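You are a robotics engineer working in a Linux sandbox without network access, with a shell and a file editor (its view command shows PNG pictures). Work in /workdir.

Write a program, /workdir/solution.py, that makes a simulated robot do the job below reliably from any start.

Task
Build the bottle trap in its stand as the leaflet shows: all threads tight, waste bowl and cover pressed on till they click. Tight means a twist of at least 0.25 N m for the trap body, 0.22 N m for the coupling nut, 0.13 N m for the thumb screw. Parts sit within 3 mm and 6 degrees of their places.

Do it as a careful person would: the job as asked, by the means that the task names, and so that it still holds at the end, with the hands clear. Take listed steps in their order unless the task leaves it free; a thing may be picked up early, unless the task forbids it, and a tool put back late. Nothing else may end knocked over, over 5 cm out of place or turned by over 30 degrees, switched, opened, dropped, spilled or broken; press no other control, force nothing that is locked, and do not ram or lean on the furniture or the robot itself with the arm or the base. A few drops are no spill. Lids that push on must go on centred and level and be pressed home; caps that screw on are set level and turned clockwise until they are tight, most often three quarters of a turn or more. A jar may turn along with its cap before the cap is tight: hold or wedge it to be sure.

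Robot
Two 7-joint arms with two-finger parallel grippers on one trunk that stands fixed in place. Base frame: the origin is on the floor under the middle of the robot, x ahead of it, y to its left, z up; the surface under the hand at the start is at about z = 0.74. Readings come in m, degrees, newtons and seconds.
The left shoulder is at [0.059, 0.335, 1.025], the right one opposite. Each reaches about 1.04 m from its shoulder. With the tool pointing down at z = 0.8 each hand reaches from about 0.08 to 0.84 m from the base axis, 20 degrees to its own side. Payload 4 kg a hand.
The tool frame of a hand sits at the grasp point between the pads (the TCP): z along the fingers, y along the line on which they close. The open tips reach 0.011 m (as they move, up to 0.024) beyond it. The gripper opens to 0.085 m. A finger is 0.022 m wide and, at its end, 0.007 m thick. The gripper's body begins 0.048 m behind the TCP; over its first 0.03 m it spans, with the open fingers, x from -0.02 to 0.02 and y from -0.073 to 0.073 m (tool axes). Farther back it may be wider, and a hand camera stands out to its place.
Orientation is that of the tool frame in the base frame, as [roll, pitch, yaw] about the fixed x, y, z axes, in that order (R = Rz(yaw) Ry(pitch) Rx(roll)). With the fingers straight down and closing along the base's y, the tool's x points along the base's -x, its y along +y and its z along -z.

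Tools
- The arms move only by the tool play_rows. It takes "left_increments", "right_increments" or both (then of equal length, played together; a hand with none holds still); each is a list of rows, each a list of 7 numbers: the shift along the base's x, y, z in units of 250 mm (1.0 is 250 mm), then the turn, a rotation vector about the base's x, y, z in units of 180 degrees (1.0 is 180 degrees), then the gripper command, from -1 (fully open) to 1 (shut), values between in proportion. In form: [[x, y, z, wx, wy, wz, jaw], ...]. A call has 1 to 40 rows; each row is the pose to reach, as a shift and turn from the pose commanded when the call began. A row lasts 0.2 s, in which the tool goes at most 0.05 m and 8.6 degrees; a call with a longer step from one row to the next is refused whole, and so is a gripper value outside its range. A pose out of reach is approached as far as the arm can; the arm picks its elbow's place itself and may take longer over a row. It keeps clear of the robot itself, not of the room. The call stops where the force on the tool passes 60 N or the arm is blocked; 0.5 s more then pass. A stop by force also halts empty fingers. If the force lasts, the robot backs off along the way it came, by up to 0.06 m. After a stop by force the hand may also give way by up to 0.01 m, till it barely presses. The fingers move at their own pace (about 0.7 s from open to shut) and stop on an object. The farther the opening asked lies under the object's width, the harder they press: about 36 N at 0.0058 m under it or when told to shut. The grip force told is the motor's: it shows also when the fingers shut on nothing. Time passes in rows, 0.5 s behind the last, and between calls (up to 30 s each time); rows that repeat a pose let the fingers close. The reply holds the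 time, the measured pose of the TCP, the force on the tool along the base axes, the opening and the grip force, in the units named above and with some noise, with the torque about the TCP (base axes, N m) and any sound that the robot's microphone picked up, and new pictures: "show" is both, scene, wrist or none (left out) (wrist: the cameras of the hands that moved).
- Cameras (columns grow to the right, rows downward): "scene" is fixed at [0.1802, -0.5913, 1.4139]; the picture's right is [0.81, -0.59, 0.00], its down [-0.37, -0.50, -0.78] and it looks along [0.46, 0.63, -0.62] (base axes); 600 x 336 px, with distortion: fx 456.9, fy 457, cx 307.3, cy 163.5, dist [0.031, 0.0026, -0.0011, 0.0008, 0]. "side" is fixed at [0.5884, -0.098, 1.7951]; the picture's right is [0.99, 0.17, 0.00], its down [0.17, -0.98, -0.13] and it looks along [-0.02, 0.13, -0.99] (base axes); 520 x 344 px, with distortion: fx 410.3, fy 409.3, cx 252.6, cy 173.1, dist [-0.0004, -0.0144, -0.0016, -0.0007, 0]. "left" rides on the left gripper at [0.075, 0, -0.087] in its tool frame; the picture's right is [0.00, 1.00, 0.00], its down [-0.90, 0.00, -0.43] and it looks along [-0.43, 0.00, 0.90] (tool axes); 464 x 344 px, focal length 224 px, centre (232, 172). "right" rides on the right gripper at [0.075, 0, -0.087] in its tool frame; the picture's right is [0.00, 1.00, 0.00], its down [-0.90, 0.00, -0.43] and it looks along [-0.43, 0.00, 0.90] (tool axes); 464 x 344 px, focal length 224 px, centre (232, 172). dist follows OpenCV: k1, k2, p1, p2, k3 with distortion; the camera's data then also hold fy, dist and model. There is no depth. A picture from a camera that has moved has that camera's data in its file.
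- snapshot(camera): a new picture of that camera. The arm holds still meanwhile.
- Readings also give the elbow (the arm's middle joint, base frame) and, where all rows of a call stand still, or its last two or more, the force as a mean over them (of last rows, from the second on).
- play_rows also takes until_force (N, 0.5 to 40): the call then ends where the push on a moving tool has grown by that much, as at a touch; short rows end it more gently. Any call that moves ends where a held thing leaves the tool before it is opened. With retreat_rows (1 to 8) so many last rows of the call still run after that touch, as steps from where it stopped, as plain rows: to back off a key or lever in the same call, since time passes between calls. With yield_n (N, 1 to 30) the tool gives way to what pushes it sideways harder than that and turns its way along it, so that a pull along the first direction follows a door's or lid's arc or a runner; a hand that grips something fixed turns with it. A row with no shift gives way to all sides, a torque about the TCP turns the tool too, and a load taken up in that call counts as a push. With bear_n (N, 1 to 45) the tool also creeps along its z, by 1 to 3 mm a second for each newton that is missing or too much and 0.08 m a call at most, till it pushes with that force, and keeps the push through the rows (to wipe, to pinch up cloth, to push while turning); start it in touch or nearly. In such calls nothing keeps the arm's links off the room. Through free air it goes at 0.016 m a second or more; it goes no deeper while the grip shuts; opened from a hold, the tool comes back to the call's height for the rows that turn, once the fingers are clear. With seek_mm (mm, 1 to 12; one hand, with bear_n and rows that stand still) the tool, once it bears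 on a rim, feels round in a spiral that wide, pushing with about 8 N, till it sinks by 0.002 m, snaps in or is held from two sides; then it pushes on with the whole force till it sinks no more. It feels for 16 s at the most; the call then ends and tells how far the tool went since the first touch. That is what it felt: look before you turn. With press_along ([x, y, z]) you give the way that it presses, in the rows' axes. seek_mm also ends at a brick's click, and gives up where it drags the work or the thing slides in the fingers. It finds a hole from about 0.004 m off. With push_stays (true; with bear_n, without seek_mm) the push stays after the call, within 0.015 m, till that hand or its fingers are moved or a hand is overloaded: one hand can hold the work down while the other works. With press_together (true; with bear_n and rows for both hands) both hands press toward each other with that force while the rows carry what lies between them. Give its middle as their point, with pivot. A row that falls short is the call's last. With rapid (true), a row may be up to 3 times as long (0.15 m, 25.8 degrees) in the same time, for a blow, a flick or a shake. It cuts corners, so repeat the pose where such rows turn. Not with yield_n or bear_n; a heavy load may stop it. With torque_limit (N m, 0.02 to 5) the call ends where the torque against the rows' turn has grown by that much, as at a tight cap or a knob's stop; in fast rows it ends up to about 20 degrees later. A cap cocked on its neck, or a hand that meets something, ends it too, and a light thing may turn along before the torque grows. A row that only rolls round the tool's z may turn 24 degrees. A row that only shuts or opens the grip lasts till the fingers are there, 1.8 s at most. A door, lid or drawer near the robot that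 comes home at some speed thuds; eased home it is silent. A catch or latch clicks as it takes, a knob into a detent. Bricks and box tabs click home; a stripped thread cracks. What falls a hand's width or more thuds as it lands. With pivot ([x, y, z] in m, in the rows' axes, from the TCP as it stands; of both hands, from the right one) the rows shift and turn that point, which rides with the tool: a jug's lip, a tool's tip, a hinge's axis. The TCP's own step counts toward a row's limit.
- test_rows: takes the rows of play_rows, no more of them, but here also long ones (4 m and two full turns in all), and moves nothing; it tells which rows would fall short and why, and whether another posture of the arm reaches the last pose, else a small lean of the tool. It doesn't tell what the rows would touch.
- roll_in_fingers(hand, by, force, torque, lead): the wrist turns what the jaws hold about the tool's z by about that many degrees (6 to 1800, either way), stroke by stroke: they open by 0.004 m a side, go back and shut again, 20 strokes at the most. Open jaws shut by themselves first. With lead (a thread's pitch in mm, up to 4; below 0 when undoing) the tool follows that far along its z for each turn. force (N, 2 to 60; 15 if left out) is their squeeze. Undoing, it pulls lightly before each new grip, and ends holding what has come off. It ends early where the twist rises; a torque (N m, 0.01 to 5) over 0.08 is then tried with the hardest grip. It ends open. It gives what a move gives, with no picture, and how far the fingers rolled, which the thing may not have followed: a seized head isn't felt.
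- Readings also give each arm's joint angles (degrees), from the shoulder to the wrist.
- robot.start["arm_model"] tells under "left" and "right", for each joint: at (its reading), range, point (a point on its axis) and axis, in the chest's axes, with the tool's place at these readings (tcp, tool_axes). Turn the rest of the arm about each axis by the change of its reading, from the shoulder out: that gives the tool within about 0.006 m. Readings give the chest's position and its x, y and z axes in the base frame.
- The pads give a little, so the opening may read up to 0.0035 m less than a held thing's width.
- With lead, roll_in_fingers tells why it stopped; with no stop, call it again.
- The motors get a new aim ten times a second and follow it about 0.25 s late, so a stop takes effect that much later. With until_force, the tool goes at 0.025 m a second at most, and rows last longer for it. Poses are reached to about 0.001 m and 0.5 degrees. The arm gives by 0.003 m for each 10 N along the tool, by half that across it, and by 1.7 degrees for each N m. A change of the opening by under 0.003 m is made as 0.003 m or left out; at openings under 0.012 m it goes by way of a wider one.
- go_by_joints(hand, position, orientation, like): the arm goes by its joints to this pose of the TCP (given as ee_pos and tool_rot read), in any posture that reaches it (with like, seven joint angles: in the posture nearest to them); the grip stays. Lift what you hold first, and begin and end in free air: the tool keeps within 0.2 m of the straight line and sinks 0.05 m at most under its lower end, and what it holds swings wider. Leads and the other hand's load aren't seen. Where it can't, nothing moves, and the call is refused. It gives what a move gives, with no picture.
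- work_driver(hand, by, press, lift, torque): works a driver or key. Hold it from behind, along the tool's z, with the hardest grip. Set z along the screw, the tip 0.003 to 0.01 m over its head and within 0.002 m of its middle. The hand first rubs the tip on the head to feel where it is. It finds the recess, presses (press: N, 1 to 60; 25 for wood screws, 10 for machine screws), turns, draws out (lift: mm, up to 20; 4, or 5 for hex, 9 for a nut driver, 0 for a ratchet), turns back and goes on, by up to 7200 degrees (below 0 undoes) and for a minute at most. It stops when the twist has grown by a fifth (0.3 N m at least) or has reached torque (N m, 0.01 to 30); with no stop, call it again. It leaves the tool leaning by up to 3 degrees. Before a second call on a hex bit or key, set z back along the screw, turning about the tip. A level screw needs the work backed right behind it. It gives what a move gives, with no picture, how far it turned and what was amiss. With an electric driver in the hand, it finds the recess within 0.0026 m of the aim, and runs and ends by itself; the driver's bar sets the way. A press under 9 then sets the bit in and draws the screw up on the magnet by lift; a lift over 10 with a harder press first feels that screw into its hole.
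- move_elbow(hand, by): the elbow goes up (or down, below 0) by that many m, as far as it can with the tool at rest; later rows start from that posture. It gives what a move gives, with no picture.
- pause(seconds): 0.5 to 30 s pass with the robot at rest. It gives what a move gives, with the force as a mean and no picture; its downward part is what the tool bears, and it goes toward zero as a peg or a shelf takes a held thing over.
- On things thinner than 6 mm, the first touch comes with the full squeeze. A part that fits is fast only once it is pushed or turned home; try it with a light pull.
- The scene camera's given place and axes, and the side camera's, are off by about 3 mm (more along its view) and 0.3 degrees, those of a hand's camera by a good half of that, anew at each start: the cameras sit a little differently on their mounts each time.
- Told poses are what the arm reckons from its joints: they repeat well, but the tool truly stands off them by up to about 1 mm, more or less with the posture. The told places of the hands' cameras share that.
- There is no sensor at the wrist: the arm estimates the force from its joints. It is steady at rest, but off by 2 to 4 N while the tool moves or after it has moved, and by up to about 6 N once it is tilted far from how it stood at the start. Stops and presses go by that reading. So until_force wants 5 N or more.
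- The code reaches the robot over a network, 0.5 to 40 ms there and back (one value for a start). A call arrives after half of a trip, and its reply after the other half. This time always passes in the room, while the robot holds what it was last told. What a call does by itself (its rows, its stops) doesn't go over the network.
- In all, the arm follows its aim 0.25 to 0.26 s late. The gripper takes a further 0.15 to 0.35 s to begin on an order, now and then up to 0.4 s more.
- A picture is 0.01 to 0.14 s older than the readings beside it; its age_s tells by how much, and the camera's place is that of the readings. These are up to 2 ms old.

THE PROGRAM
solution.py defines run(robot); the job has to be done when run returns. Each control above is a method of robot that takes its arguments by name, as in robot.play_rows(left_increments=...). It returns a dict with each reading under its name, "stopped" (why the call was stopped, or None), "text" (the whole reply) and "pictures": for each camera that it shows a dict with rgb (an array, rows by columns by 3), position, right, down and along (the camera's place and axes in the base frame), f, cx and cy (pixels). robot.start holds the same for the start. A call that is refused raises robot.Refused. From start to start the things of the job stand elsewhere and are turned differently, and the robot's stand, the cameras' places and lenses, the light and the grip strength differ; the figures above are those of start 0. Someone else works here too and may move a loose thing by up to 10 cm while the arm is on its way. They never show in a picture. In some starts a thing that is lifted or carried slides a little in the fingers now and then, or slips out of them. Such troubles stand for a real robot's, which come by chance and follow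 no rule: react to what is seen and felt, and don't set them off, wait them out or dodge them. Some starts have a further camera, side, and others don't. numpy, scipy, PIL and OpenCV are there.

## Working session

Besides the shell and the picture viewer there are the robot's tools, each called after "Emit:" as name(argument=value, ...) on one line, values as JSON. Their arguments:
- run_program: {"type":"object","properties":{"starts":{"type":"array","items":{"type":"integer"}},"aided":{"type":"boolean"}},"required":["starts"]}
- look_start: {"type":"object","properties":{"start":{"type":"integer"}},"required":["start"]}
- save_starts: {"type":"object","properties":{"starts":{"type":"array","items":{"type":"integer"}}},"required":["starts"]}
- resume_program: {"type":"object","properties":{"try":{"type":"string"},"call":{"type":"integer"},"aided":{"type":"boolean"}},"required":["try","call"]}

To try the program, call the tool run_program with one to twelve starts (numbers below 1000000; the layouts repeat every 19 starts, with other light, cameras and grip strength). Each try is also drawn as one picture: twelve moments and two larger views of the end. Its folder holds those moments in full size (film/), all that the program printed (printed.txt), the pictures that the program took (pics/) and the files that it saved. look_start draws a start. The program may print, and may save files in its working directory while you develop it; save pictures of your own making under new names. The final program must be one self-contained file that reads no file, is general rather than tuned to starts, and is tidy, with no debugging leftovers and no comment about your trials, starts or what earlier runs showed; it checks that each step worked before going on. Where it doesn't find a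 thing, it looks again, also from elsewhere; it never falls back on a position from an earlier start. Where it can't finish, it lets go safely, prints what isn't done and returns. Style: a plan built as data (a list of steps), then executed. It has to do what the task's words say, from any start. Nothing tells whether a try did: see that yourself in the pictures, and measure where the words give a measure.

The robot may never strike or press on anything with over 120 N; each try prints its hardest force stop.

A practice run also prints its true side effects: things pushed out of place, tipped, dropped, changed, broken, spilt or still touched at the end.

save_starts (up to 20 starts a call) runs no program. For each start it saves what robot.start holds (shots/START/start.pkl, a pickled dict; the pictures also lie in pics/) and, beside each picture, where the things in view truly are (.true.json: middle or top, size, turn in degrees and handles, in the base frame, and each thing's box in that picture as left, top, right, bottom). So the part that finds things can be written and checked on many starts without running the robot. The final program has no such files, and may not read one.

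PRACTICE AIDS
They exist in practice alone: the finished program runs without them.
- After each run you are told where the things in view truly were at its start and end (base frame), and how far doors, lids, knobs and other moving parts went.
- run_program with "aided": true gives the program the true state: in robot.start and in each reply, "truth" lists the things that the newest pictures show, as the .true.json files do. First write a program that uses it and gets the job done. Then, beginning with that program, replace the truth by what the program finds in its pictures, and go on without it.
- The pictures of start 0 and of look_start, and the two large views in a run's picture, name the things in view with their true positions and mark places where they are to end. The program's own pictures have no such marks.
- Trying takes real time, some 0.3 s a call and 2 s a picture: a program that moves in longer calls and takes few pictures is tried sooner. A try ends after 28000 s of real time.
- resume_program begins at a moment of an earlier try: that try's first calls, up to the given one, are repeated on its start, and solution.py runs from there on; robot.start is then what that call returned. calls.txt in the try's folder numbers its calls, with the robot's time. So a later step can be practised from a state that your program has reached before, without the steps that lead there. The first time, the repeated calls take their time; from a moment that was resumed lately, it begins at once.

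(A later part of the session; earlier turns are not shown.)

```bash
cd /workdir; cat src/e_scene.py src/f_arm.py
```

```text
# ---------------------------------------------------------------- finding things

CELL = 2 * MM
CONVINCING, UPSIDE_DOWN_DOUBT = 0.36, 0.13
LEVEL, ASKEW = (6, 6, 0.5, 0.3, 0.3, 12), (6, 6, 5, 10, 10, 12)


def evidence(views, colour, points):
    """From -0.5 to 0.5, how well the views agree that there is something of this colour at each point."""
    total, count = 0.0, 0.5
    for view in views:
        at = view.pixels(view.project(points))
        total, count = total + (view.share(colour)[at] - 0.5) * view.free[at], count + view.free[at]
    return np.float32(total / count)


def footprint(points, cell):
    """A filter that answers to the ground covered by the points, with other colours round it."""
    half = int(np.linalg.norm(points[:, :2], axis=1).max() / cell) + 7
    covered = np.zeros((2 * half + 1,) * 2, np.uint8)
    covered[tuple(np.round(points[:, :2] / cell).astype(int).T + half)] = 1
    covered = cv2.morphologyEx(covered, cv2.MORPH_CLOSE, np.ones((3, 3), np.uint8))
    distance = ndimage.distance_transform_edt(~ndimage.binary_fill_holes(covered))
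    border = (distance > 2) & (distance < 7)
    return np.float32(covered / covered.sum() - 0.6 * border / border.sum())


def likely_poses(item, rest, views, ground, count, step=12):
    """The poses on the ground, a grid of points, at which the item's colour fills its footprint best."""
    rest = shift(*-apply(rest, item.shape.middle)[:2]) @ rest
    cloud = apply(rest, item.shape.cloud)
    found = evidence(views, item.colour, ground + EZ * np.median(cloud[:, 2]))
    yaws = np.arange(0, (item.period if abs(rest[2, 2]) > 0.99 else 360) or 1, step)
    cell = ground[1, 0, 0] - ground[0, 0, 0]
    answers = np.array([cv2.filter2D(found, -1, footprint(cloud @ turn(EZ, yaw).T, cell)) for yaw in yaws])
    best, poses = answers.max(0), []
    for _ in range(count):
        at = np.unravel_index(best.argmax(), best.shape)
        if best[at] < 0.4 * answers.max():
            break
        poses.append(frame(turn(EZ, yaws[answers[:, at[0], at[1]].argmax()]), ground[at]) @ rest)
        best[np.linalg.norm(ground - ground[at], axis=2) < 30 * MM] = -1
    return poses


def best_views(views, item, pose, others=(), count=4):
    """The views that show most of the item, and largest."""
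    points = apply(pose, item.shape.samples[::4])
    shown = [np.mean(view.sees(points) & ~view.hidden(points, others)) for view in views]
    worth = [share ** 2 / np.linalg.norm(view.eye - pose[:3, 3]) for view, share in zip(views, shown)]
    return [views[i] for i in np.argsort(worth)[::-1][:count] if shown[i] > 0.2]


def agreement(item, pose, views, others=(), moves=np.zeros((1, 3))):
    """From 0 to 1, how well the views bear out the item at the pose, after each of the moves."""
    total, weight = np.zeros(len(moves)), 0.05
    for view in views:
        score, shown = view.agreement(item, pose, others, moves)
        total, weight = total + score * shown, weight + shown
    return total / weight


def track(item, pose, views, others=(), reach=8 * MM, slack=LEVEL):
    """Looks for the item on the level near a pose; returns how convincing the find is, and its pose."""
    views = best_views(views, item, pose, others)
    steps = np.arange(-reach, reach + MM, CELL)
    moves = np.array([(x, y, 0) for x in steps for y in steps])
    pose = shift(*moves[agreement(item, pose, views, others, moves).argmax()]) @ pose
    pose = fit(item.shape, pose, views, slack, others)
    return agreement(item, pose, views, others)[0], pose


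def ground_grid(centre, half_size, cell=CELL):
    x, y = (np.arange(middle - half, middle + half, cell) for middle, half in zip(centre[:2], half_size))
    return np.stack(np.broadcast_arrays(x[:, None], y, centre[2]), -1)


def find_slab(item, views, ground):
    """Finds the board or the stand, whichever way round it lies; returns how convincing the find is, and its pose."""
    pose = likely_poses(item, np.eye(4), views, ground, 1, step=3)[0]
    yaw = wrap(heading(pose[:3, 0]), 180)
    return max((track(item, frame(turn(EZ, yaw + extra), pose[:3, 3]), views, (), 24 * MM, (8, 8, 1, 0.1, 0.1, 3))
                for extra in range(0, int(item.period), 180)), key=lambda find: find[0])


def is_upright(item, pose):
    return (abs(pose[2, 2]) if item.is_ring else pose[2, 2]) > 0.9


def spun(item, pose, views, others):
    """The pose, turned about the item's own axis to where the views bear it out best."""
    views = best_views(views, item, pose, others)
    return max((pose @ frame(turn(EZ, spin)) for spin in np.arange(0, item.period, min(item.period / 12, 10))),
               key=lambda option: agreement(item, option, views, others)[0])


class Scene:
    """Where the board, the stand and the parts are, and which parts are built in."""

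    def __init__(self, board, stand):
        self.board, self.stand = board, stand
        self.poses, self.scores, self.built = {}, {}, []
        self.grid = ground_grid(board[:3, 3], (0.45, 0.6))
        self.backdrop = np.zeros(self.grid.shape[:2])

    def floor(self, points):
        """The height of the table, the board or the stand's plate under each point."""
        height = np.full(np.shape(points)[:-1], self.board[2, 3] - BOARD_THICKNESS)
        for item, pose in ((BOARD, self.board), (STAND, self.stand)):
            slab = item.shape.solids[0]
            over = np.all(np.abs(apply(inverse(pose), points)[..., :2]) < slab.high[:2], -1)
            height = np.where(over, pose[2, 3] + slab.high[2], height)
        return height

    def cells(self, points):
        index = np.round((points[..., :2] - self.grid[0, 0, :2]) / CELL).astype(int)
        return tuple(np.moveaxis(np.clip(index, 0, np.array(self.grid.shape[:2]) - 1), -1, 0))

    def others(self, *without):
        return [(item.shape, pose) for item, pose in self.poses.items() if item not in without]

    def move_tower(self, stand):
        """Puts the stand, with all that is built in it, at a new pose."""
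        for item in self.built:
            self.poses[item] = stand @ inverse(self.stand) @ self.poses[item]
        self.stand = stand

    def top(self):
        """The height of the highest part."""
        return max([apply(pose, shape.cloud)[:, 2].max() for shape, pose in self.others()] + [self.board[2, 3] + 0.04])

    def clashes(self, item, pose):
        """Whether the item at this pose would share its room with another loose part."""
        inner = apply(pose, item.shape.samples)
        for other, place in self.poses.items():
            local = apply(inverse(place), inner)
            inside = np.all((local > other.shape.cloud.min(0)) & (local < other.shape.cloud.max(0)), 1)
            if other is not item and inside.mean() > 0.3:
                return True
        return False

    def search(self, items, views, margin=0.12):
        """Searches the board, and the table within the margin of it, for the items; returns those not found."""
        corners = apply(self.board, [(x, y, 0) for x in (-1, 1) for y in (-1, 1)] * np.r_[BOARD_HALF_SIZE, 0])
        ground = ground_grid(self.board[:3, 3], np.ptp(corners, axis=0) / 2 + margin)
        ground[..., 2] = self.floor(ground)
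        for item in items:
            self.poses.pop(item, None)
        finds = []
        for item in items:
            rivals = sum(other.colour == item.colour for other in PARTS)
            for rest in item.rests:
                slack = LEVEL if abs(rest[2, 2]) > 0.99 else ASKEW
                for pose in likely_poses(item, rest, views, ground, rivals + 2):
                    if not self.clashes(item, pose):
                        score, pose = track(item, pose, views, self.others(), slack=slack)
                        finds.append((score - UPSIDE_DOWN_DOUBT * (rest[2, 2] < -0.99), pose, item, slack))
        for score, pose, item, slack in sorted(finds, key=lambda find: -find[0]):
            least = max(CONVINCING, 0.7 * self.scores.get(item, 0))
            if score > least and item not in self.poses and not self.clashes(item, pose):
                if item.period:
                    score, pose = track(item, spun(item, pose, views, self.others()), views, self.others(), slack=slack)
                self.poses[item] = pose
                self.scores.setdefault(item, score)
        return [item for item in items if item not in self.poses]

    def map_backdrop(self, views):
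        """Takes whatever hides the table behind the board for a slope like that of the propped leaflet."""
        table = self.grid - EZ * BOARD_THICKNESS
        bare = np.zeros(table.shape[:2], np.float32)
        for view in views:
            at = view.pixels(view.project(table))
            bare = np.maximum(bare, (view.share("table") + view.share("board"))[at] * view.free[at])
        for shape, pose in self.others():
            bare[self.cells(apply(pose, shape.cloud))] = 1
        hidden = cv2.morphologyEx(np.uint8(bare < 0.5), cv2.MORPH_OPEN, np.ones((12, 12), np.uint8))
        behind = apply(inverse(self.board), table)[..., 0] * np.sign(self.board[0, 0]) - BOARD_HALF_SIZE[0]
        self.backdrop = hidden * (behind > 0) * (table[..., 2] + np.minimum(0.01 + 1.6 * behind, 0.26))


class Relief:
    """The heights of all that stands on the table, widened by a few margins."""

    MARGINS = (12 * MM, 8 * MM, 4 * MM)

    def __init__(self, scene, without=()):
        self.cells = scene.cells
        heights = np.float32(np.maximum(scene.floor(scene.grid), scene.backdrop))
        for shape, pose in [(FIXTURES, scene.board), (STAND.shape, scene.stand)] + scene.others(*without):
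            points = apply(pose, shape.cloud)
            np.maximum.at(heights, self.cells(points), points[:, 2])
        discs = [cv2.getStructuringElement(cv2.MORPH_ELLIPSE, (2 * round(m / CELL) + 1,) * 2) for m in self.MARGINS]
        self.heights = [cv2.dilate(heights, disc) for disc in discs]

    def room(self, points):
        """The widest margin with which the points can be lowered to where they are, or 0."""
        at, height = self.cells(points), points[:, 2]
        for margin, heights in zip(self.MARGINS, self.heights):
            if np.all(height - np.minimum(height - height.min(), margin) / 2 > heights[at] + 0.1 * MM):
                return margin
        return 0.0

    def lack(self, points):
        """How far the points have to rise to be well clear."""
        return np.max(self.heights[0][self.cells(points)] - points[:, 2]) + self.MARGINS[0]
# ---------------------------------------------------------------- arms

class Trouble(Exception):
    """Something did not go as planned; the step may be tried again."""


class Arm:
    """One arm: its readings, a model of its reach with the elbow up, and its moves."""

    ROLL_LIMIT, BEND_RANGE = 150.0, (28.0, 112.0)

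    def __init__(self, robot, side):
        self.robot, self.side = robot, side
        start, model = robot.start, robot.start["arm_model"][side]
        chest = frame(np.transpose(start["chest axes"]), start["chest position"])
        joints = apply(chest, [model["point"][i] for i in (1, 3, 5)] + [model["tcp"]])
        self.shoulder, self.outward = joints[0], np.sign(joints[0][1])
        self.upper, self.fore, self.hand = np.linalg.norm(np.diff(joints, axis=0), axis=1)
        self.longest = self.upper + self.fore - 8 * MM
        self.roll_sign = np.sign(np.dot(model["axis"][6], model["tool_axes"][2]))
        self.height_error, self.mount, self.tint = 0.0, np.eye(4), None
        self.held, self.in_hand, self.heard = None, None, ""
        self.read(start)
        self.aim, self.opening = self.pose, FULL_OPENING

    def read(self, reply):
        value = {key[len(self.side) + 1:]: np.array(v) for key, v in reply.items() if key.startswith(self.side)}
        self.pose = frame(Rotation.from_euler("xyz", value["tool_rot"], degrees=True).as_matrix(), value["ee_pos"])
        self.pose[2, 3] -= self.height_error
        self.force, self.torque, self.joints = value["force"], value["ft_torque"], value["joint angles"]
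        self.width, self.squeeze, self.elbow = float(value["width"]), float(value["grasp_force"]), value["elbow"]
        self.heard += " ".join(line for line in reply.get("text", "").splitlines() if line.startswith("heard"))
        self.reply = reply

    def rest(self):
        self.read(self.robot.pause(seconds=0.5))

    def look(self):
        self.rest()
        picture = self.robot.snapshot(camera=self.side)["pictures"][self.side]
        picture = {**picture, "position": np.array(picture["position"]) - self.height_error * EZ}
        return View(picture, self.pose, self.width, self.mount, self.tint)

    @property
    def load(self):
        """The pose of the held part."""
        return self.pose @ self.in_hand

    def cloud(self):
        """Points on the hand and on what it holds, in the tool's frame."""
        held = [apply(self.in_hand, self.held.shape.cloud[::3])] if self.held else []
        return np.concatenate([hand_cloud(self.held.width * MM if self.held else self.opening), *held])

    def posture(self, pose):
        """Distance from shoulder to wrist, and the wrist's bend and roll, at this pose."""
        axis = pose[:3, 2]
        span = pose[:3, 3] - self.hand * axis - self.shoulder
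        stretch, along = np.linalg.norm(span), unit(span)
        foot = min((self.upper ** 2 - self.fore ** 2 + stretch ** 2) / (2 * stretch), self.upper)
        forearm = span - foot * along - np.sqrt(self.upper ** 2 - foot ** 2) * unit(EZ - along[2] * along)
        return stretch, angle_between(forearm, axis), -heading(forearm @ pose[:3, :2])

    def effort(self, pose):
        """How awkward the pose is for this arm; infinite if it is out of reach."""
        stretch, bend, roll = self.posture(pose)
        if not (0.36 < stretch <= self.longest and abs(roll) < self.ROLL_LIMIT
                and self.BEND_RANGE[0] < bend < self.BEND_RANGE[1]):
            return np.inf
        return (roll / 120) ** 4 + 3 * stretch + 12 * max(0.0, stretch - self.longest + 0.05)

    def rolled(self, pose, roll):
        """The pose, brought within reach and with the wrist rolled this far from its middle."""
        pose = self.leaned(pose)
        return pose @ frame(turn(EZ, roll - self.posture(pose)[2]))

    def leaned(self, pose, pivot=None):
        """The pose, leaned about the pivot by as little as brings it within reach."""
        pivot = pose[:3, 3] if pivot is None else pivot
        hinge = unit(np.cross(pivot - self.shoulder, EZ))
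        for _ in range(40):
            excess = self.posture(pose)[0] - self.longest
            if excess <= 0:
                break
            pose = turned_about(pose, pivot, turn(hinge, np.degrees(excess / self.hand) + 0.02))
        return pose

    def rows(self, start, poses):
        jaw, spin = 1 - 2 * self.opening / FULL_OPENING, np.zeros(3)
        for pose in poses:
            short = rotation_vector(pose[:3, :3] @ start[:3, :3].T)
            spin = min(short, short - 360 * unit(short), key=lambda option: np.linalg.norm(option - spin))
            yield [*((pose[:3, 3] - start[:3, 3]) / 0.25).tolist(), *(spin / 180).tolist(), float(jaw)]

    def play(self, poses, **options):
        """Goes through the poses, one a row; returns why it stopped early, or None."""
        for first in range(0, len(poses), 36):
            batch = poses[first:first + 36]
            self.read(self.robot.play_rows(**{self.side + "_increments": list(self.rows(self.aim, batch))}, **options))
            stopped = self.reply["stopped"]
            self.aim = self.pose if stopped else batch[-1]
            if stopped:
                return stopped
        return None

    def follow(self, poses):
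        """Goes through the poses in free air and checks that the hand arrives with what it holds."""
        while poses:
            batch, poses = poses[:15], poses[15:]
            stopped = self.play(batch)
            if stopped and "left the tool" in stopped and not self.held:
                nearest = np.argmin([np.dot(gap(self.pose, pose), (200, 1)) for pose in batch])
                poses = self.line(self.aim, batch[nearest]) + batch[nearest + 1:] + poses
                continue
            distance, angle = gap(self.pose, self.aim)
            if distance > 1.5 * MM or angle > 1:
                self.aim = self.pose
            if stopped or distance > 6 * MM or angle > 3:
                raise Trouble(f"the {self.side} hand did not arrive ({stopped or 'it fell short'})")
            if len(batch) > 4:
                self.raise_elbow()

    def raise_elbow(self):
        """Rolling the wrist swings the elbow aside; this brings it back up."""
        along = unit(self.pose[:3, 3] - self.hand * self.pose[:3, 2] - self.shoulder)
        if angle_between(np.cross(along, self.elbow - self.shoulder), np.cross(along, EZ)) > 18:
            self.read(self.robot.move_elbow(hand=self.side, by=0.25))

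    def line(self, start, end, step=0.04):
        distance, angle = gap(start, end)
        count = int(np.ceil(max(distance / step, angle / 8, 1)))
        return [blend(start, end, (i + 1) / count) for i in range(count)]

    def swing(self, start, end):
        """A straight path on which the wrist rolls the way that keeps it off its stop."""
        now = self.roll_sign * self.joints[6]
        first, last = now + wrap(self.posture(start)[2] - now), self.posture(end)[2]
        level = start.copy()
        level[:3, 3] = end[:3, 3]
        hinge = np.cross(start[:3, 2], end[:3, 2])
        level[:3, :3] = turn(unit(hinge), angle_between(start[:3, 2], end[:3, 2])) @ start[:3, :3]
        count, path = int(max(gap(start, level)[0] / 0.04, (gap(start, level)[1] + abs(last - first)) / 7.5)) + 1, []
        for share in np.arange(1, count) / count:
            pose = self.leaned(blend(start, level, share))
            path.append(pose @ frame(turn(EZ, first + share * (last - first) - self.posture(pose)[2])))
        return [pose for a, b in zip([start] + path, path + [end]) for pose in self.line(a, b, 0.048)]

    def move(self, goal, step=0.04):
        self.follow(self.line(self.aim, goal, step))

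    def settle(self, goal):
        """Goes to a pose near by and corrects what is left by the readings."""
        self.move(goal)
        for _ in range(6):
            distance, angle = gap(self.pose, goal)
            if distance < 0.35 * MM and angle < 0.25:
                break
            self.aim = blend(goal, self.pose, 0.5)
            self.play([goal])

    def feel(self, goal, force=7.0, step=2.5 * MM):
        """Goes slowly toward the goal; returns whether it met something on the way."""
        stopped = self.play(self.line(self.aim, goal, step), until_force=force)
        if stopped and "left the tool" in stopped:
            if self.held:
                raise Trouble(f"the {self.held.name} has left the fingers")
            return self.feel(goal, force, step)
        return bool(stopped)

    def rise(self, height, step=0.04):
        self.move(self.leaned(shift(z=height) @ self.aim), step)

    def set_opening(self, opening):
        self.opening = float(np.clip(opening, 0, FULL_OPENING))
        return self.play([self.aim])
```

```bash
cd /workdir; cat src/g_job.py
```

```text
# ---------------------------------------------------------------- handling

JAW_ROOM = 10 * MM
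FITTING_PITCHES = (0, 3, -3, 6, -6, 9, -9, 13, -13, 18, -18, 25, -25)
RAISING_PITCHES = (45, -45, 60, -60, 75, -75, 90, -90)
SPINS = np.arange(0, 360, 15)
NUDGES = np.array([(0, 0), (1, 0), (-1, 0), (0, 1), (0, -1)]) * MM


class NoGrip(Trouble):
    """Neither hand can take the part to where it is wanted."""


class TowerMoved(Trouble):
    """The stand is not where it was last seen."""


class Handler:
    """Both arms and what they know: looking, travelling, picking up and putting down."""

    def __init__(self, robot):
        self.hands = [Arm(robot, side) for side in ("left", "right")]
        self.scene, self.last_seen, self.used_grips = None, {}, []

    # -- getting about

    def above(self, hand, pose, relief, ceiling):
        """The pose, moved up or down so that the hand and its load just pass over everything."""
        for _ in range(2):
            points = apply(pose, hand.cloud())
            pose = hand.leaned(shift(z=max(ceiling - points[:, 2].min(), relief.lack(points))) @ pose)
        return pose

    def travel(self, hand, goal, down=True):
        """Goes up, across to above the goal and, unless told not to, straight to it."""
        relief, ceiling = Relief(self.scene, [hand.held]), self.scene.top() + 20 * MM
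        start, end = (self.above(hand, pose, relief, ceiling) for pose in (hand.aim, goal))
        start = start if start[2, 3] > hand.aim[2, 3] else hand.aim
        end = end if end[2, 3] > goal[2, 3] or not down else hand.leaned(goal)
        path = [max(pose, self.above(hand, pose, relief, ceiling), key=lambda option: option[2, 3])
                for pose in hand.swing(start, end)]
        path = [hand.aim, start, *path] + [hand.leaned(goal)] * down
        hand.follow([pose for a, b in zip(path, path[1:]) if max(gap(a, b)) > 1e-4 for pose in hand.line(a, b, 0.048)])

    def park(self, hand):
        spot = np.array([0.37, 0.45 * hand.outward, 1.1])
        if np.linalg.norm(hand.aim[:3, 3] - spot) > 0.02:
            self.travel(hand, hand.rolled(frame(DOWN, spot), np.clip(hand.posture(hand.aim)[2], -100, 100)))

    def other(self, hand):
        return self.hands[hand is self.hands[0]]

    # -- looking

    def look_round(self, hand, point):
        """Takes pictures to four sides from high above a point."""
        self.park(self.other(hand))
        pose = frame(DOWN, (point[0], point[1], max(self.scene.board[2, 3] + 0.21, self.scene.top() + 0.04)))
        views = []
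        for roll in np.array([135, 45, -45, -135]) * np.copysign(1, hand.posture(hand.aim)[2]):
            self.travel(hand, hand.rolled(pose, roll))
            views.append(hand.look())
        return views

    def find_board(self):
        """Finds the board and the stand from high up; returns each hand's pictures."""
        views = {hand: [] for hand in self.hands}
        level = TABLE_HEIGHT + BOARD_THICKNESS
        for x, y, yaw in ((0.54, 0.2, 0), (0.46, 0.28, 25), (0.6, 0.2, 180)):
            for hand in self.hands:
                goal = frame(tool_rotation(yaw * hand.outward), (x, y * hand.outward, level + 0.36))
                hand.follow(hand.swing(hand.aim, hand.leaned(goal)))
                views[hand].append(hand.look())
            seen = sum(views.values(), [])
            board_score, board = find_slab(BOARD, seen, ground_grid((0.6, 0, level), (0.4, 0.6), 5 * MM))
            stand_score, stand = find_slab(STAND, seen, ground_grid(board[:3, 3], (0.25, 0.4), 4 * MM))
            if board_score > 0.3 and stand_score > 0.5:
                board[2, 3] = stand[2, 3] = level
                self.scene = Scene(board, stand)
                self.scene.poses[PIPE] = stand
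                return views
        raise Trouble("the board and the stand are not to be seen")

    def survey(self):
        """Finds everything, and on the way how each camera sits and how high each hand truly is."""
        views, found = self.find_board(), []
        scene = self.scene
        for hand in self.hands:
            views[hand] += self.look_round(hand, scene.board[:3, 3] + 0.19 * hand.outward * EY)
            hand.mount, poses = calibrate(views[hand], [(BOARD.shape, scene.board), (STAND.shape, scene.stand)])
            hand.tint = np.median([view.tint for view in views[hand]], 0)
            found.append(poses)
        board, stand = (blend(*pair, 0.5) for pair in zip(*found))
        self.scene, seen = Scene(board, stand), sum(views.values(), [])
        missing = self.scene.search(PARTS, seen)
        self.scene.map_backdrop(seen)
        if missing:
            self.search(missing)
        for hand in self.hands[::-1]:
            self.feel_board(hand, views[hand][-1])

    def feel_board(self, hand, view):
        """Touches a bare spot of the board, which tells the height of the finger tips."""
        hand.opening = 0.03
        relief, level = Relief(self.scene), self.scene.board[2, 3] + tip_reach(hand.opening)
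        spots = self.spots(self.scene.board[:3, 3] + 0.15 * hand.outward * EY)
        poses = (frame(tool_rotation(yaw), (*spot[:2], level + MM)) for spot in spots for yaw in (90, -90, 0, 180))
        pose = next((pose for pose in poses
                     if hand.effort(pose) < 3 and relief.room(apply(pose, hand.cloud())) > 10 * MM), None)
        if pose is None:
            raise Trouble("there is no bare spot on the board")
        self.park(self.other(hand))
        self.travel(hand, shift(z=0.02) @ pose)
        if not hand.feel(shift(z=-0.015) @ pose, 6, 1.5 * MM) or abs(hand.pose[2, 3] - level) > 8 * MM:
            raise Trouble("the board is not where it was seen")
        error = hand.pose[2, 3] - level
        hand.height_error, hand.aim = hand.height_error + error, shift(z=-error) @ hand.aim
        hand.mount = inverse(view.told) @ shift(z=error) @ view.told @ hand.mount
        hand.rise(0.03)

    def search(self, items):
        """Looks for parts: round where they were last, then over the whole board and beside it."""
        middle = self.scene.board[:3, 3]
        self.last_seen.update({item: self.scene.poses[item][:3, 3] for item in items if item in self.scene.poses})
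        points = [self.last_seen[item] for item in items if item in self.last_seen][:1]
        points += [middle + (x, y * side, 0) for x, y in ((0, 0.19), (0.06, 0.33)) for side in (1, -1)]
        views = []
        for point in points:
            views += self.look_round(min(self.hands, key=lambda hand: np.linalg.norm(hand.shoulder - point)), point)
            items = self.scene.search(items, views, margin=0.2)
            if not items:
                return
        raise Trouble("not to be seen: " + ", ".join(item.name for item in items))

    def confirm(self, view, item, neighbours=True):
        """Checks in a new picture that the part, and those round it, are still where they were."""
        scene, lost = self.scene, []
        for part, pose in scene.poses.items():
            near = neighbours and part not in scene.built and np.linalg.norm((pose - scene.poses[item])[:3, 3]) < 0.2
            others = scene.others(part)
            if part is item or near and view.agreement(part, pose, others)[1][0] > 0.8:
                score, found = track(part, pose, [view], others, 6 * MM, (6, 6, 0.5, 0.3, 0.3, 0.3 if part is CUP else 3))
                if score < 0.62 * scene.scores[part]:
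                    lost.append(part)
                elif part is item:
                    scene.poses[item] = found
        if lost:
            self.search(lost)
            raise Trouble("moved: " + ", ".join(part.name for part in lost))

    # -- choosing a grip

    def spots(self, near):
        """Points all over the board, the nearest first."""
        spots = apply(self.scene.board, ground_grid((0, 0, 0), BOARD_HALF_SIZE - 0.035, 0.02).reshape(-1, 3))
        return sorted(spots, key=lambda spot: np.linalg.norm(spot - near))

    def grasps(self, item, pitches):
        """Ways to hold the part as it lies, with the fingers closing on the level: costs and tool poses in its frame."""
        pose, grip = self.scene.poses[item], item.grip * MM
        if item.wall:
            return [(0.4 * abs(pitch), pinch_pose(item, spin, pitch, side))
                    for pitch in pitches[:9] for spin in SPINS for side in (1, -1)]
        if is_upright(item, pose):
            to_rails = wrap(heading(pose[:3, 1]) + SPINS - heading(self.scene.board[:3, 0]), 180)
            across_rails = item.is_ring * (np.abs(to_rails) > 38)
            return [(0.15 * abs(pitch) + 6 * across, grasp_pose(item, spin, pitch, grip))
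                    for pitch in pitches for spin, across in zip(SPINS, across_rails)]
        down = heading(-pose[2, :3])
        deepest = pose[2, 3] - apply(pose, item.shape.cloud)[:, 2].min() - 2 * MM
        return [(0.03 * abs(pitch) + cost, grasp_pose(item, down + 180 * (pitch < 0), pitch, height, deepest))
                for pitch in pitches for cost, height in ((0, grip - 10 * MM), (0.5, grip))]

    def choose(self, item, goals, pitches=FITTING_PITCHES, lift=0.0, grasps=None):
        """The handiest hand, grasp and goal for taking the part to a goal and up to the lift above it."""
        pose, cloud = self.scene.poses[item], hand_cloud(item.width * MM + JAW_ROOM)
        at_part, at_goal = Relief(self.scene, [item]), Relief(self.scene, [item, *self.scene.built] if lift else [item])

        def crowding(relief, tool):
            room = relief.room(apply(tool, cloud))
            return 0.25 * (relief.MARGINS[0] - room) / MM if room else np.inf

        def repeats(hand, grasp):
            return sum(part is item and user is hand and gap(used, grasp)[1] < 20 for part, user, used in self.used_grips)

        options = [(cost + hand.effort(pose @ grasp) + repeats(hand, grasp), hand, grasp)
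                   for cost, grasp in grasps or self.grasps(item, pitches) for hand in self.hands]
        best, least = None, np.inf
        for cost, hand, grasp in sorted(options, key=lambda option: option[0]):
            if cost >= least:
                break
            cost += crowding(at_part, pose @ grasp)
            if cost >= least or item.shape.contains(apply(grasp, hand_cloud(item.width * MM + JAW_ROOM / 2))).any():
                continue
            efforts = [max(hand.effort(goal @ grasp), hand.effort(shift(z=lift) @ goal @ grasp)) for goal in goals]
            for index in np.argsort(efforts)[:40]:
                total = cost + efforts[index]
                total += crowding(at_goal, goals[index] @ grasp) if total < least else 0
                if total < least:
                    best, least = (hand, grasp, goals[index]), total
        if best is None:
            raise NoGrip(f"no hand can get at the {item.name}")
        self.used_grips.append((item, *best[:2]))
        return best

    # -- picking up and putting down

    def pick(self, item, hand, grasp):
        """Goes to the part, looks again, grips it and lifts it."""
        scene = self.scene
        self.park(self.other(hand))
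        hand.opening = item.width * MM + JAW_ROOM
        self.travel(hand, scene.poses[item] @ grasp, down=False)
        self.confirm(hand.look(), item)
        tool = scene.poses[item] @ grasp
        hover = apply(scene.poses[item], item.shape.cloud)[:, 2].max() + 20 * MM - apply(tool, hand.cloud())[:, 2].min()
        hand.move(hand.leaned(shift(z=hover) @ tool))
        self.confirm(hand.look(), item, neighbours=False)
        tool = scene.poses[item] @ grasp
        hand.settle(hand.leaned(shift(z=hover - 15 * MM) @ tool))
        if hand.feel(tool, step=4 * MM) and hand.pose[2, 3] > tool[2, 3] + MM:
            raise Trouble(f"the fingers met something beside the {item.name}")
        hand.settle(tool)
        hand.set_opening(0)
        in_hand = inverse(hand.pose) @ scene.poses[item]
        in_hand[1, 3] += apply(inverse(grasp), EZ * item.grip * MM)[1] - apply(in_hand, EZ * item.grip * MM)[1]
        if abs(hand.width / MM + 1 - item.width) > 3.5:
            raise Trouble(f"the fingers missed the {item.name} ({hand.width / MM:.0f} mm)")
        hand.held, hand.in_hand = item, in_hand
        self.last_seen[item] = scene.poses.pop(item)[:3, 3]
        hand.rise(0.03, 0.01)
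        return hand

    def check_held(self, hand, view):
        """Measures how the part sits in the fingers."""
        item = hand.held
        if hand.width < item.width * MM - 4.5 * MM:
            raise Trouble(f"the {item.name} has left the fingers")
        pose, tips = view.tool @ hand.in_hand, apply(view.tool, EZ * tip_reach(hand.width))
        snug = (0.7, 1, 0.5, 4, 1, 0.5) if item.wall else (2, 1, 0.3, 0.3, 0.4, 0.3)
        firm, slid = (fit(item.shape, pose, [view], slack, radius=radius, axes=view.tool[:3, :3], centre=tips)
                      for slack, radius in ((snug, 4), ((4, 1, 5, snug[3], 6, 3), 8)))
        scores = [agreement(item, option, [view])[0] for option in (firm, slid)]
        hand.in_hand = inverse(view.tool) @ (slid if scores[1] > scores[0] + 0.04 else firm)

    def let_go(self, hand, pose=None):
        """Opens the fingers and lifts them over the part, which stays at the pose."""
        item = hand.held
        self.scene.poses[item] = hand.load if pose is None else pose
        hand.held = None
        if hand.force[2] > 4:
            hand.play([shift(z=0.3 * MM) @ hand.pose])
        hand.set_opening(item.width * MM + JAW_ROOM)
        hand.rise(Relief(self.scene).lack(apply(hand.aim, hand.cloud())) + 10 * MM, 0.02)

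    def put_down(self, hand, goal):
        """Sets the held part down at the goal."""
        self.travel(hand, goal @ inverse(hand.in_hand), down=False)
        self.check_held(hand, hand.look())
        tool = goal @ inverse(hand.in_hand)
        hand.move(hand.leaned(shift(z=12 * MM) @ tool))
        hand.feel(shift(z=-4 * MM) @ tool, 6, 1.5 * MM)
        self.let_go(hand, goal)

    def free_places(self, item, rests, near, count=12):
        """Poses on the board near a point at which the part has room."""
        relief, places = Relief(self.scene, [item]), []
        for spot in self.spots(near):
            poses = [frame(pos=spot - EZ * apply(rest, item.shape.cloud)[:, 2].min()) @ rest for rest in rests]
            poses = [pose for pose in poses if relief.room(apply(pose, item.shape.samples) + 2 * MM * EZ) > 10 * MM]
            if poses and all(np.linalg.norm(spot - place[0][:3, 3]) > 0.035 for place in places):
                places.append(poses)
            if len(places) == count:
                break
        return sum(places, [])

    def stand_up(self, item):
        """Sets a part that lies on its side upright."""
        pose = self.scene.poses[item]
        uprights = [frame(turn(EZ, spin)) for spin in SPINS]
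        if item is SCREW:
            peg = self.find_peg()
            hand, grasp, goal = self.choose(item, [peg @ shift(z=2 * MM) @ upright for upright in uprights], RAISING_PITCHES)
            self.pick(item, hand, grasp)
            self.thread_in(hand, inverse(peg) @ goal, peg[2, 3] + 15 * MM, self.find_peg)
            return self.let_go(hand)
        hand, grasp, goal = self.choose(item, self.free_places(item, uprights, pose[:3, 3]), RAISING_PITCHES)
        self.pick(item, hand, grasp)
        self.put_down(hand, goal)

    def find_peg(self, view=None, others=()):
        """The pose of the screw's peg, by the picture if there is one."""
        board = self.scene.board
        if view:
            board = fit(Shape(FIXTURES.solids[-1]), board, [view], (3, 3, 0.2, 0.01, 0.01, 0.01), others)
        return board @ SCREW_PEG

    def thread_in(self, hand, goal, rim, find_base, press_on=4 * MM):
        """Takes the held part through a rim at this height to the goal, given in a frame that the camera finds."""
        for nudges in (NUDGES[:1], NUDGES[:1], NUDGES[1:]):
            place = self.line_up(hand, goal, rim, find_base)
            if self.lower(hand, place, rim, nudges, press_on):
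                return frame(turn(EZ, heading(hand.load[:3, 0])), place[:3, 3])
        raise Trouble(f"the {hand.held.name} does not go in")

    def lower(self, hand, place, rim, nudges, press_on=4 * MM):
        """Lowers the held part by feel, with each nudge aside in turn; returns whether it got to its place."""
        home = place[2, 3] + min(2.5 * MM, (rim - place[2, 3]) / 2)
        for nudge in nudges:
            tool = shift(*nudge) @ place @ inverse(hand.in_hand)
            hand.settle(hand.leaned(shift(z=rim + 2.5 * MM - place[2, 3]) @ tool))
            hand.feel(shift(z=-press_on) @ tool, step=2 * MM)
            if hand.held is CUP and hand.load[2, 3] > home:
                self.find_key(hand, tool, place[:3, 3], rim)
            if hand.load[2, 3] < home:
                return True
            hand.rise(rim + 3 * MM - hand.load[2, 3], 0.01)
        return False

    def find_key(self, hand, tool, axis, rim):
        """Turns a hexagon foot to and fro on the rim of its socket, ever farther, until it sinks in."""
        spin, lift = 0.0, shift(z=rim - 6 * MM - axis[2])
        for wanted in (side * angle for angle in range(3, 34, 3) for side in (1, -1)):
            hand.play([hand.leaned(lift @ turned_about(tool, axis, turn(EZ, angle)))
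                       for angle in np.linspace(spin, wanted, int(abs(wanted - spin) / 6) + 2)[1:]])
            spin = wanted
            if hand.load[2, 3] < rim - 3.5 * MM:
                hand.feel(shift(z=-4 * MM) @ turned_about(tool, axis, turn(EZ, spin)), step=2 * MM)
                return

    def line_up(self, hand, goal, rim, find_base):
        """Looks at the held part and at the rim from beside it, then brings the part over the rim."""
        def hover(base):
            return shift(z=rim + 8 * MM - (base @ goal)[2, 3]) @ base @ goal @ inverse(hand.in_hand)

        over = hover(find_base())
        aside = shift(*(-55 * MM * unit(over[:3, 0] * (1, 1, 0)))) @ over
        lack = max(Relief(self.scene, self.scene.built).lack(apply(aside, hand.cloud())), 4 * MM)
        if gap(hand.aim, over)[0] < 0.02:
            hand.move(hand.leaned(shift(z=lack) @ over))
            hand.move(hand.leaned(shift(z=lack) @ aside))
        else:
            self.travel(hand, shift(z=lack) @ aside)
        view = hand.look()
        self.check_held(hand, view)
        base = find_base(view, [(hand.held.shape, view.tool @ hand.in_hand)])
        hand.move(hand.leaned(shift(z=lack) @ hover(base)))
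        hand.move(hand.leaned(hover(base)))
        return base @ goal
```

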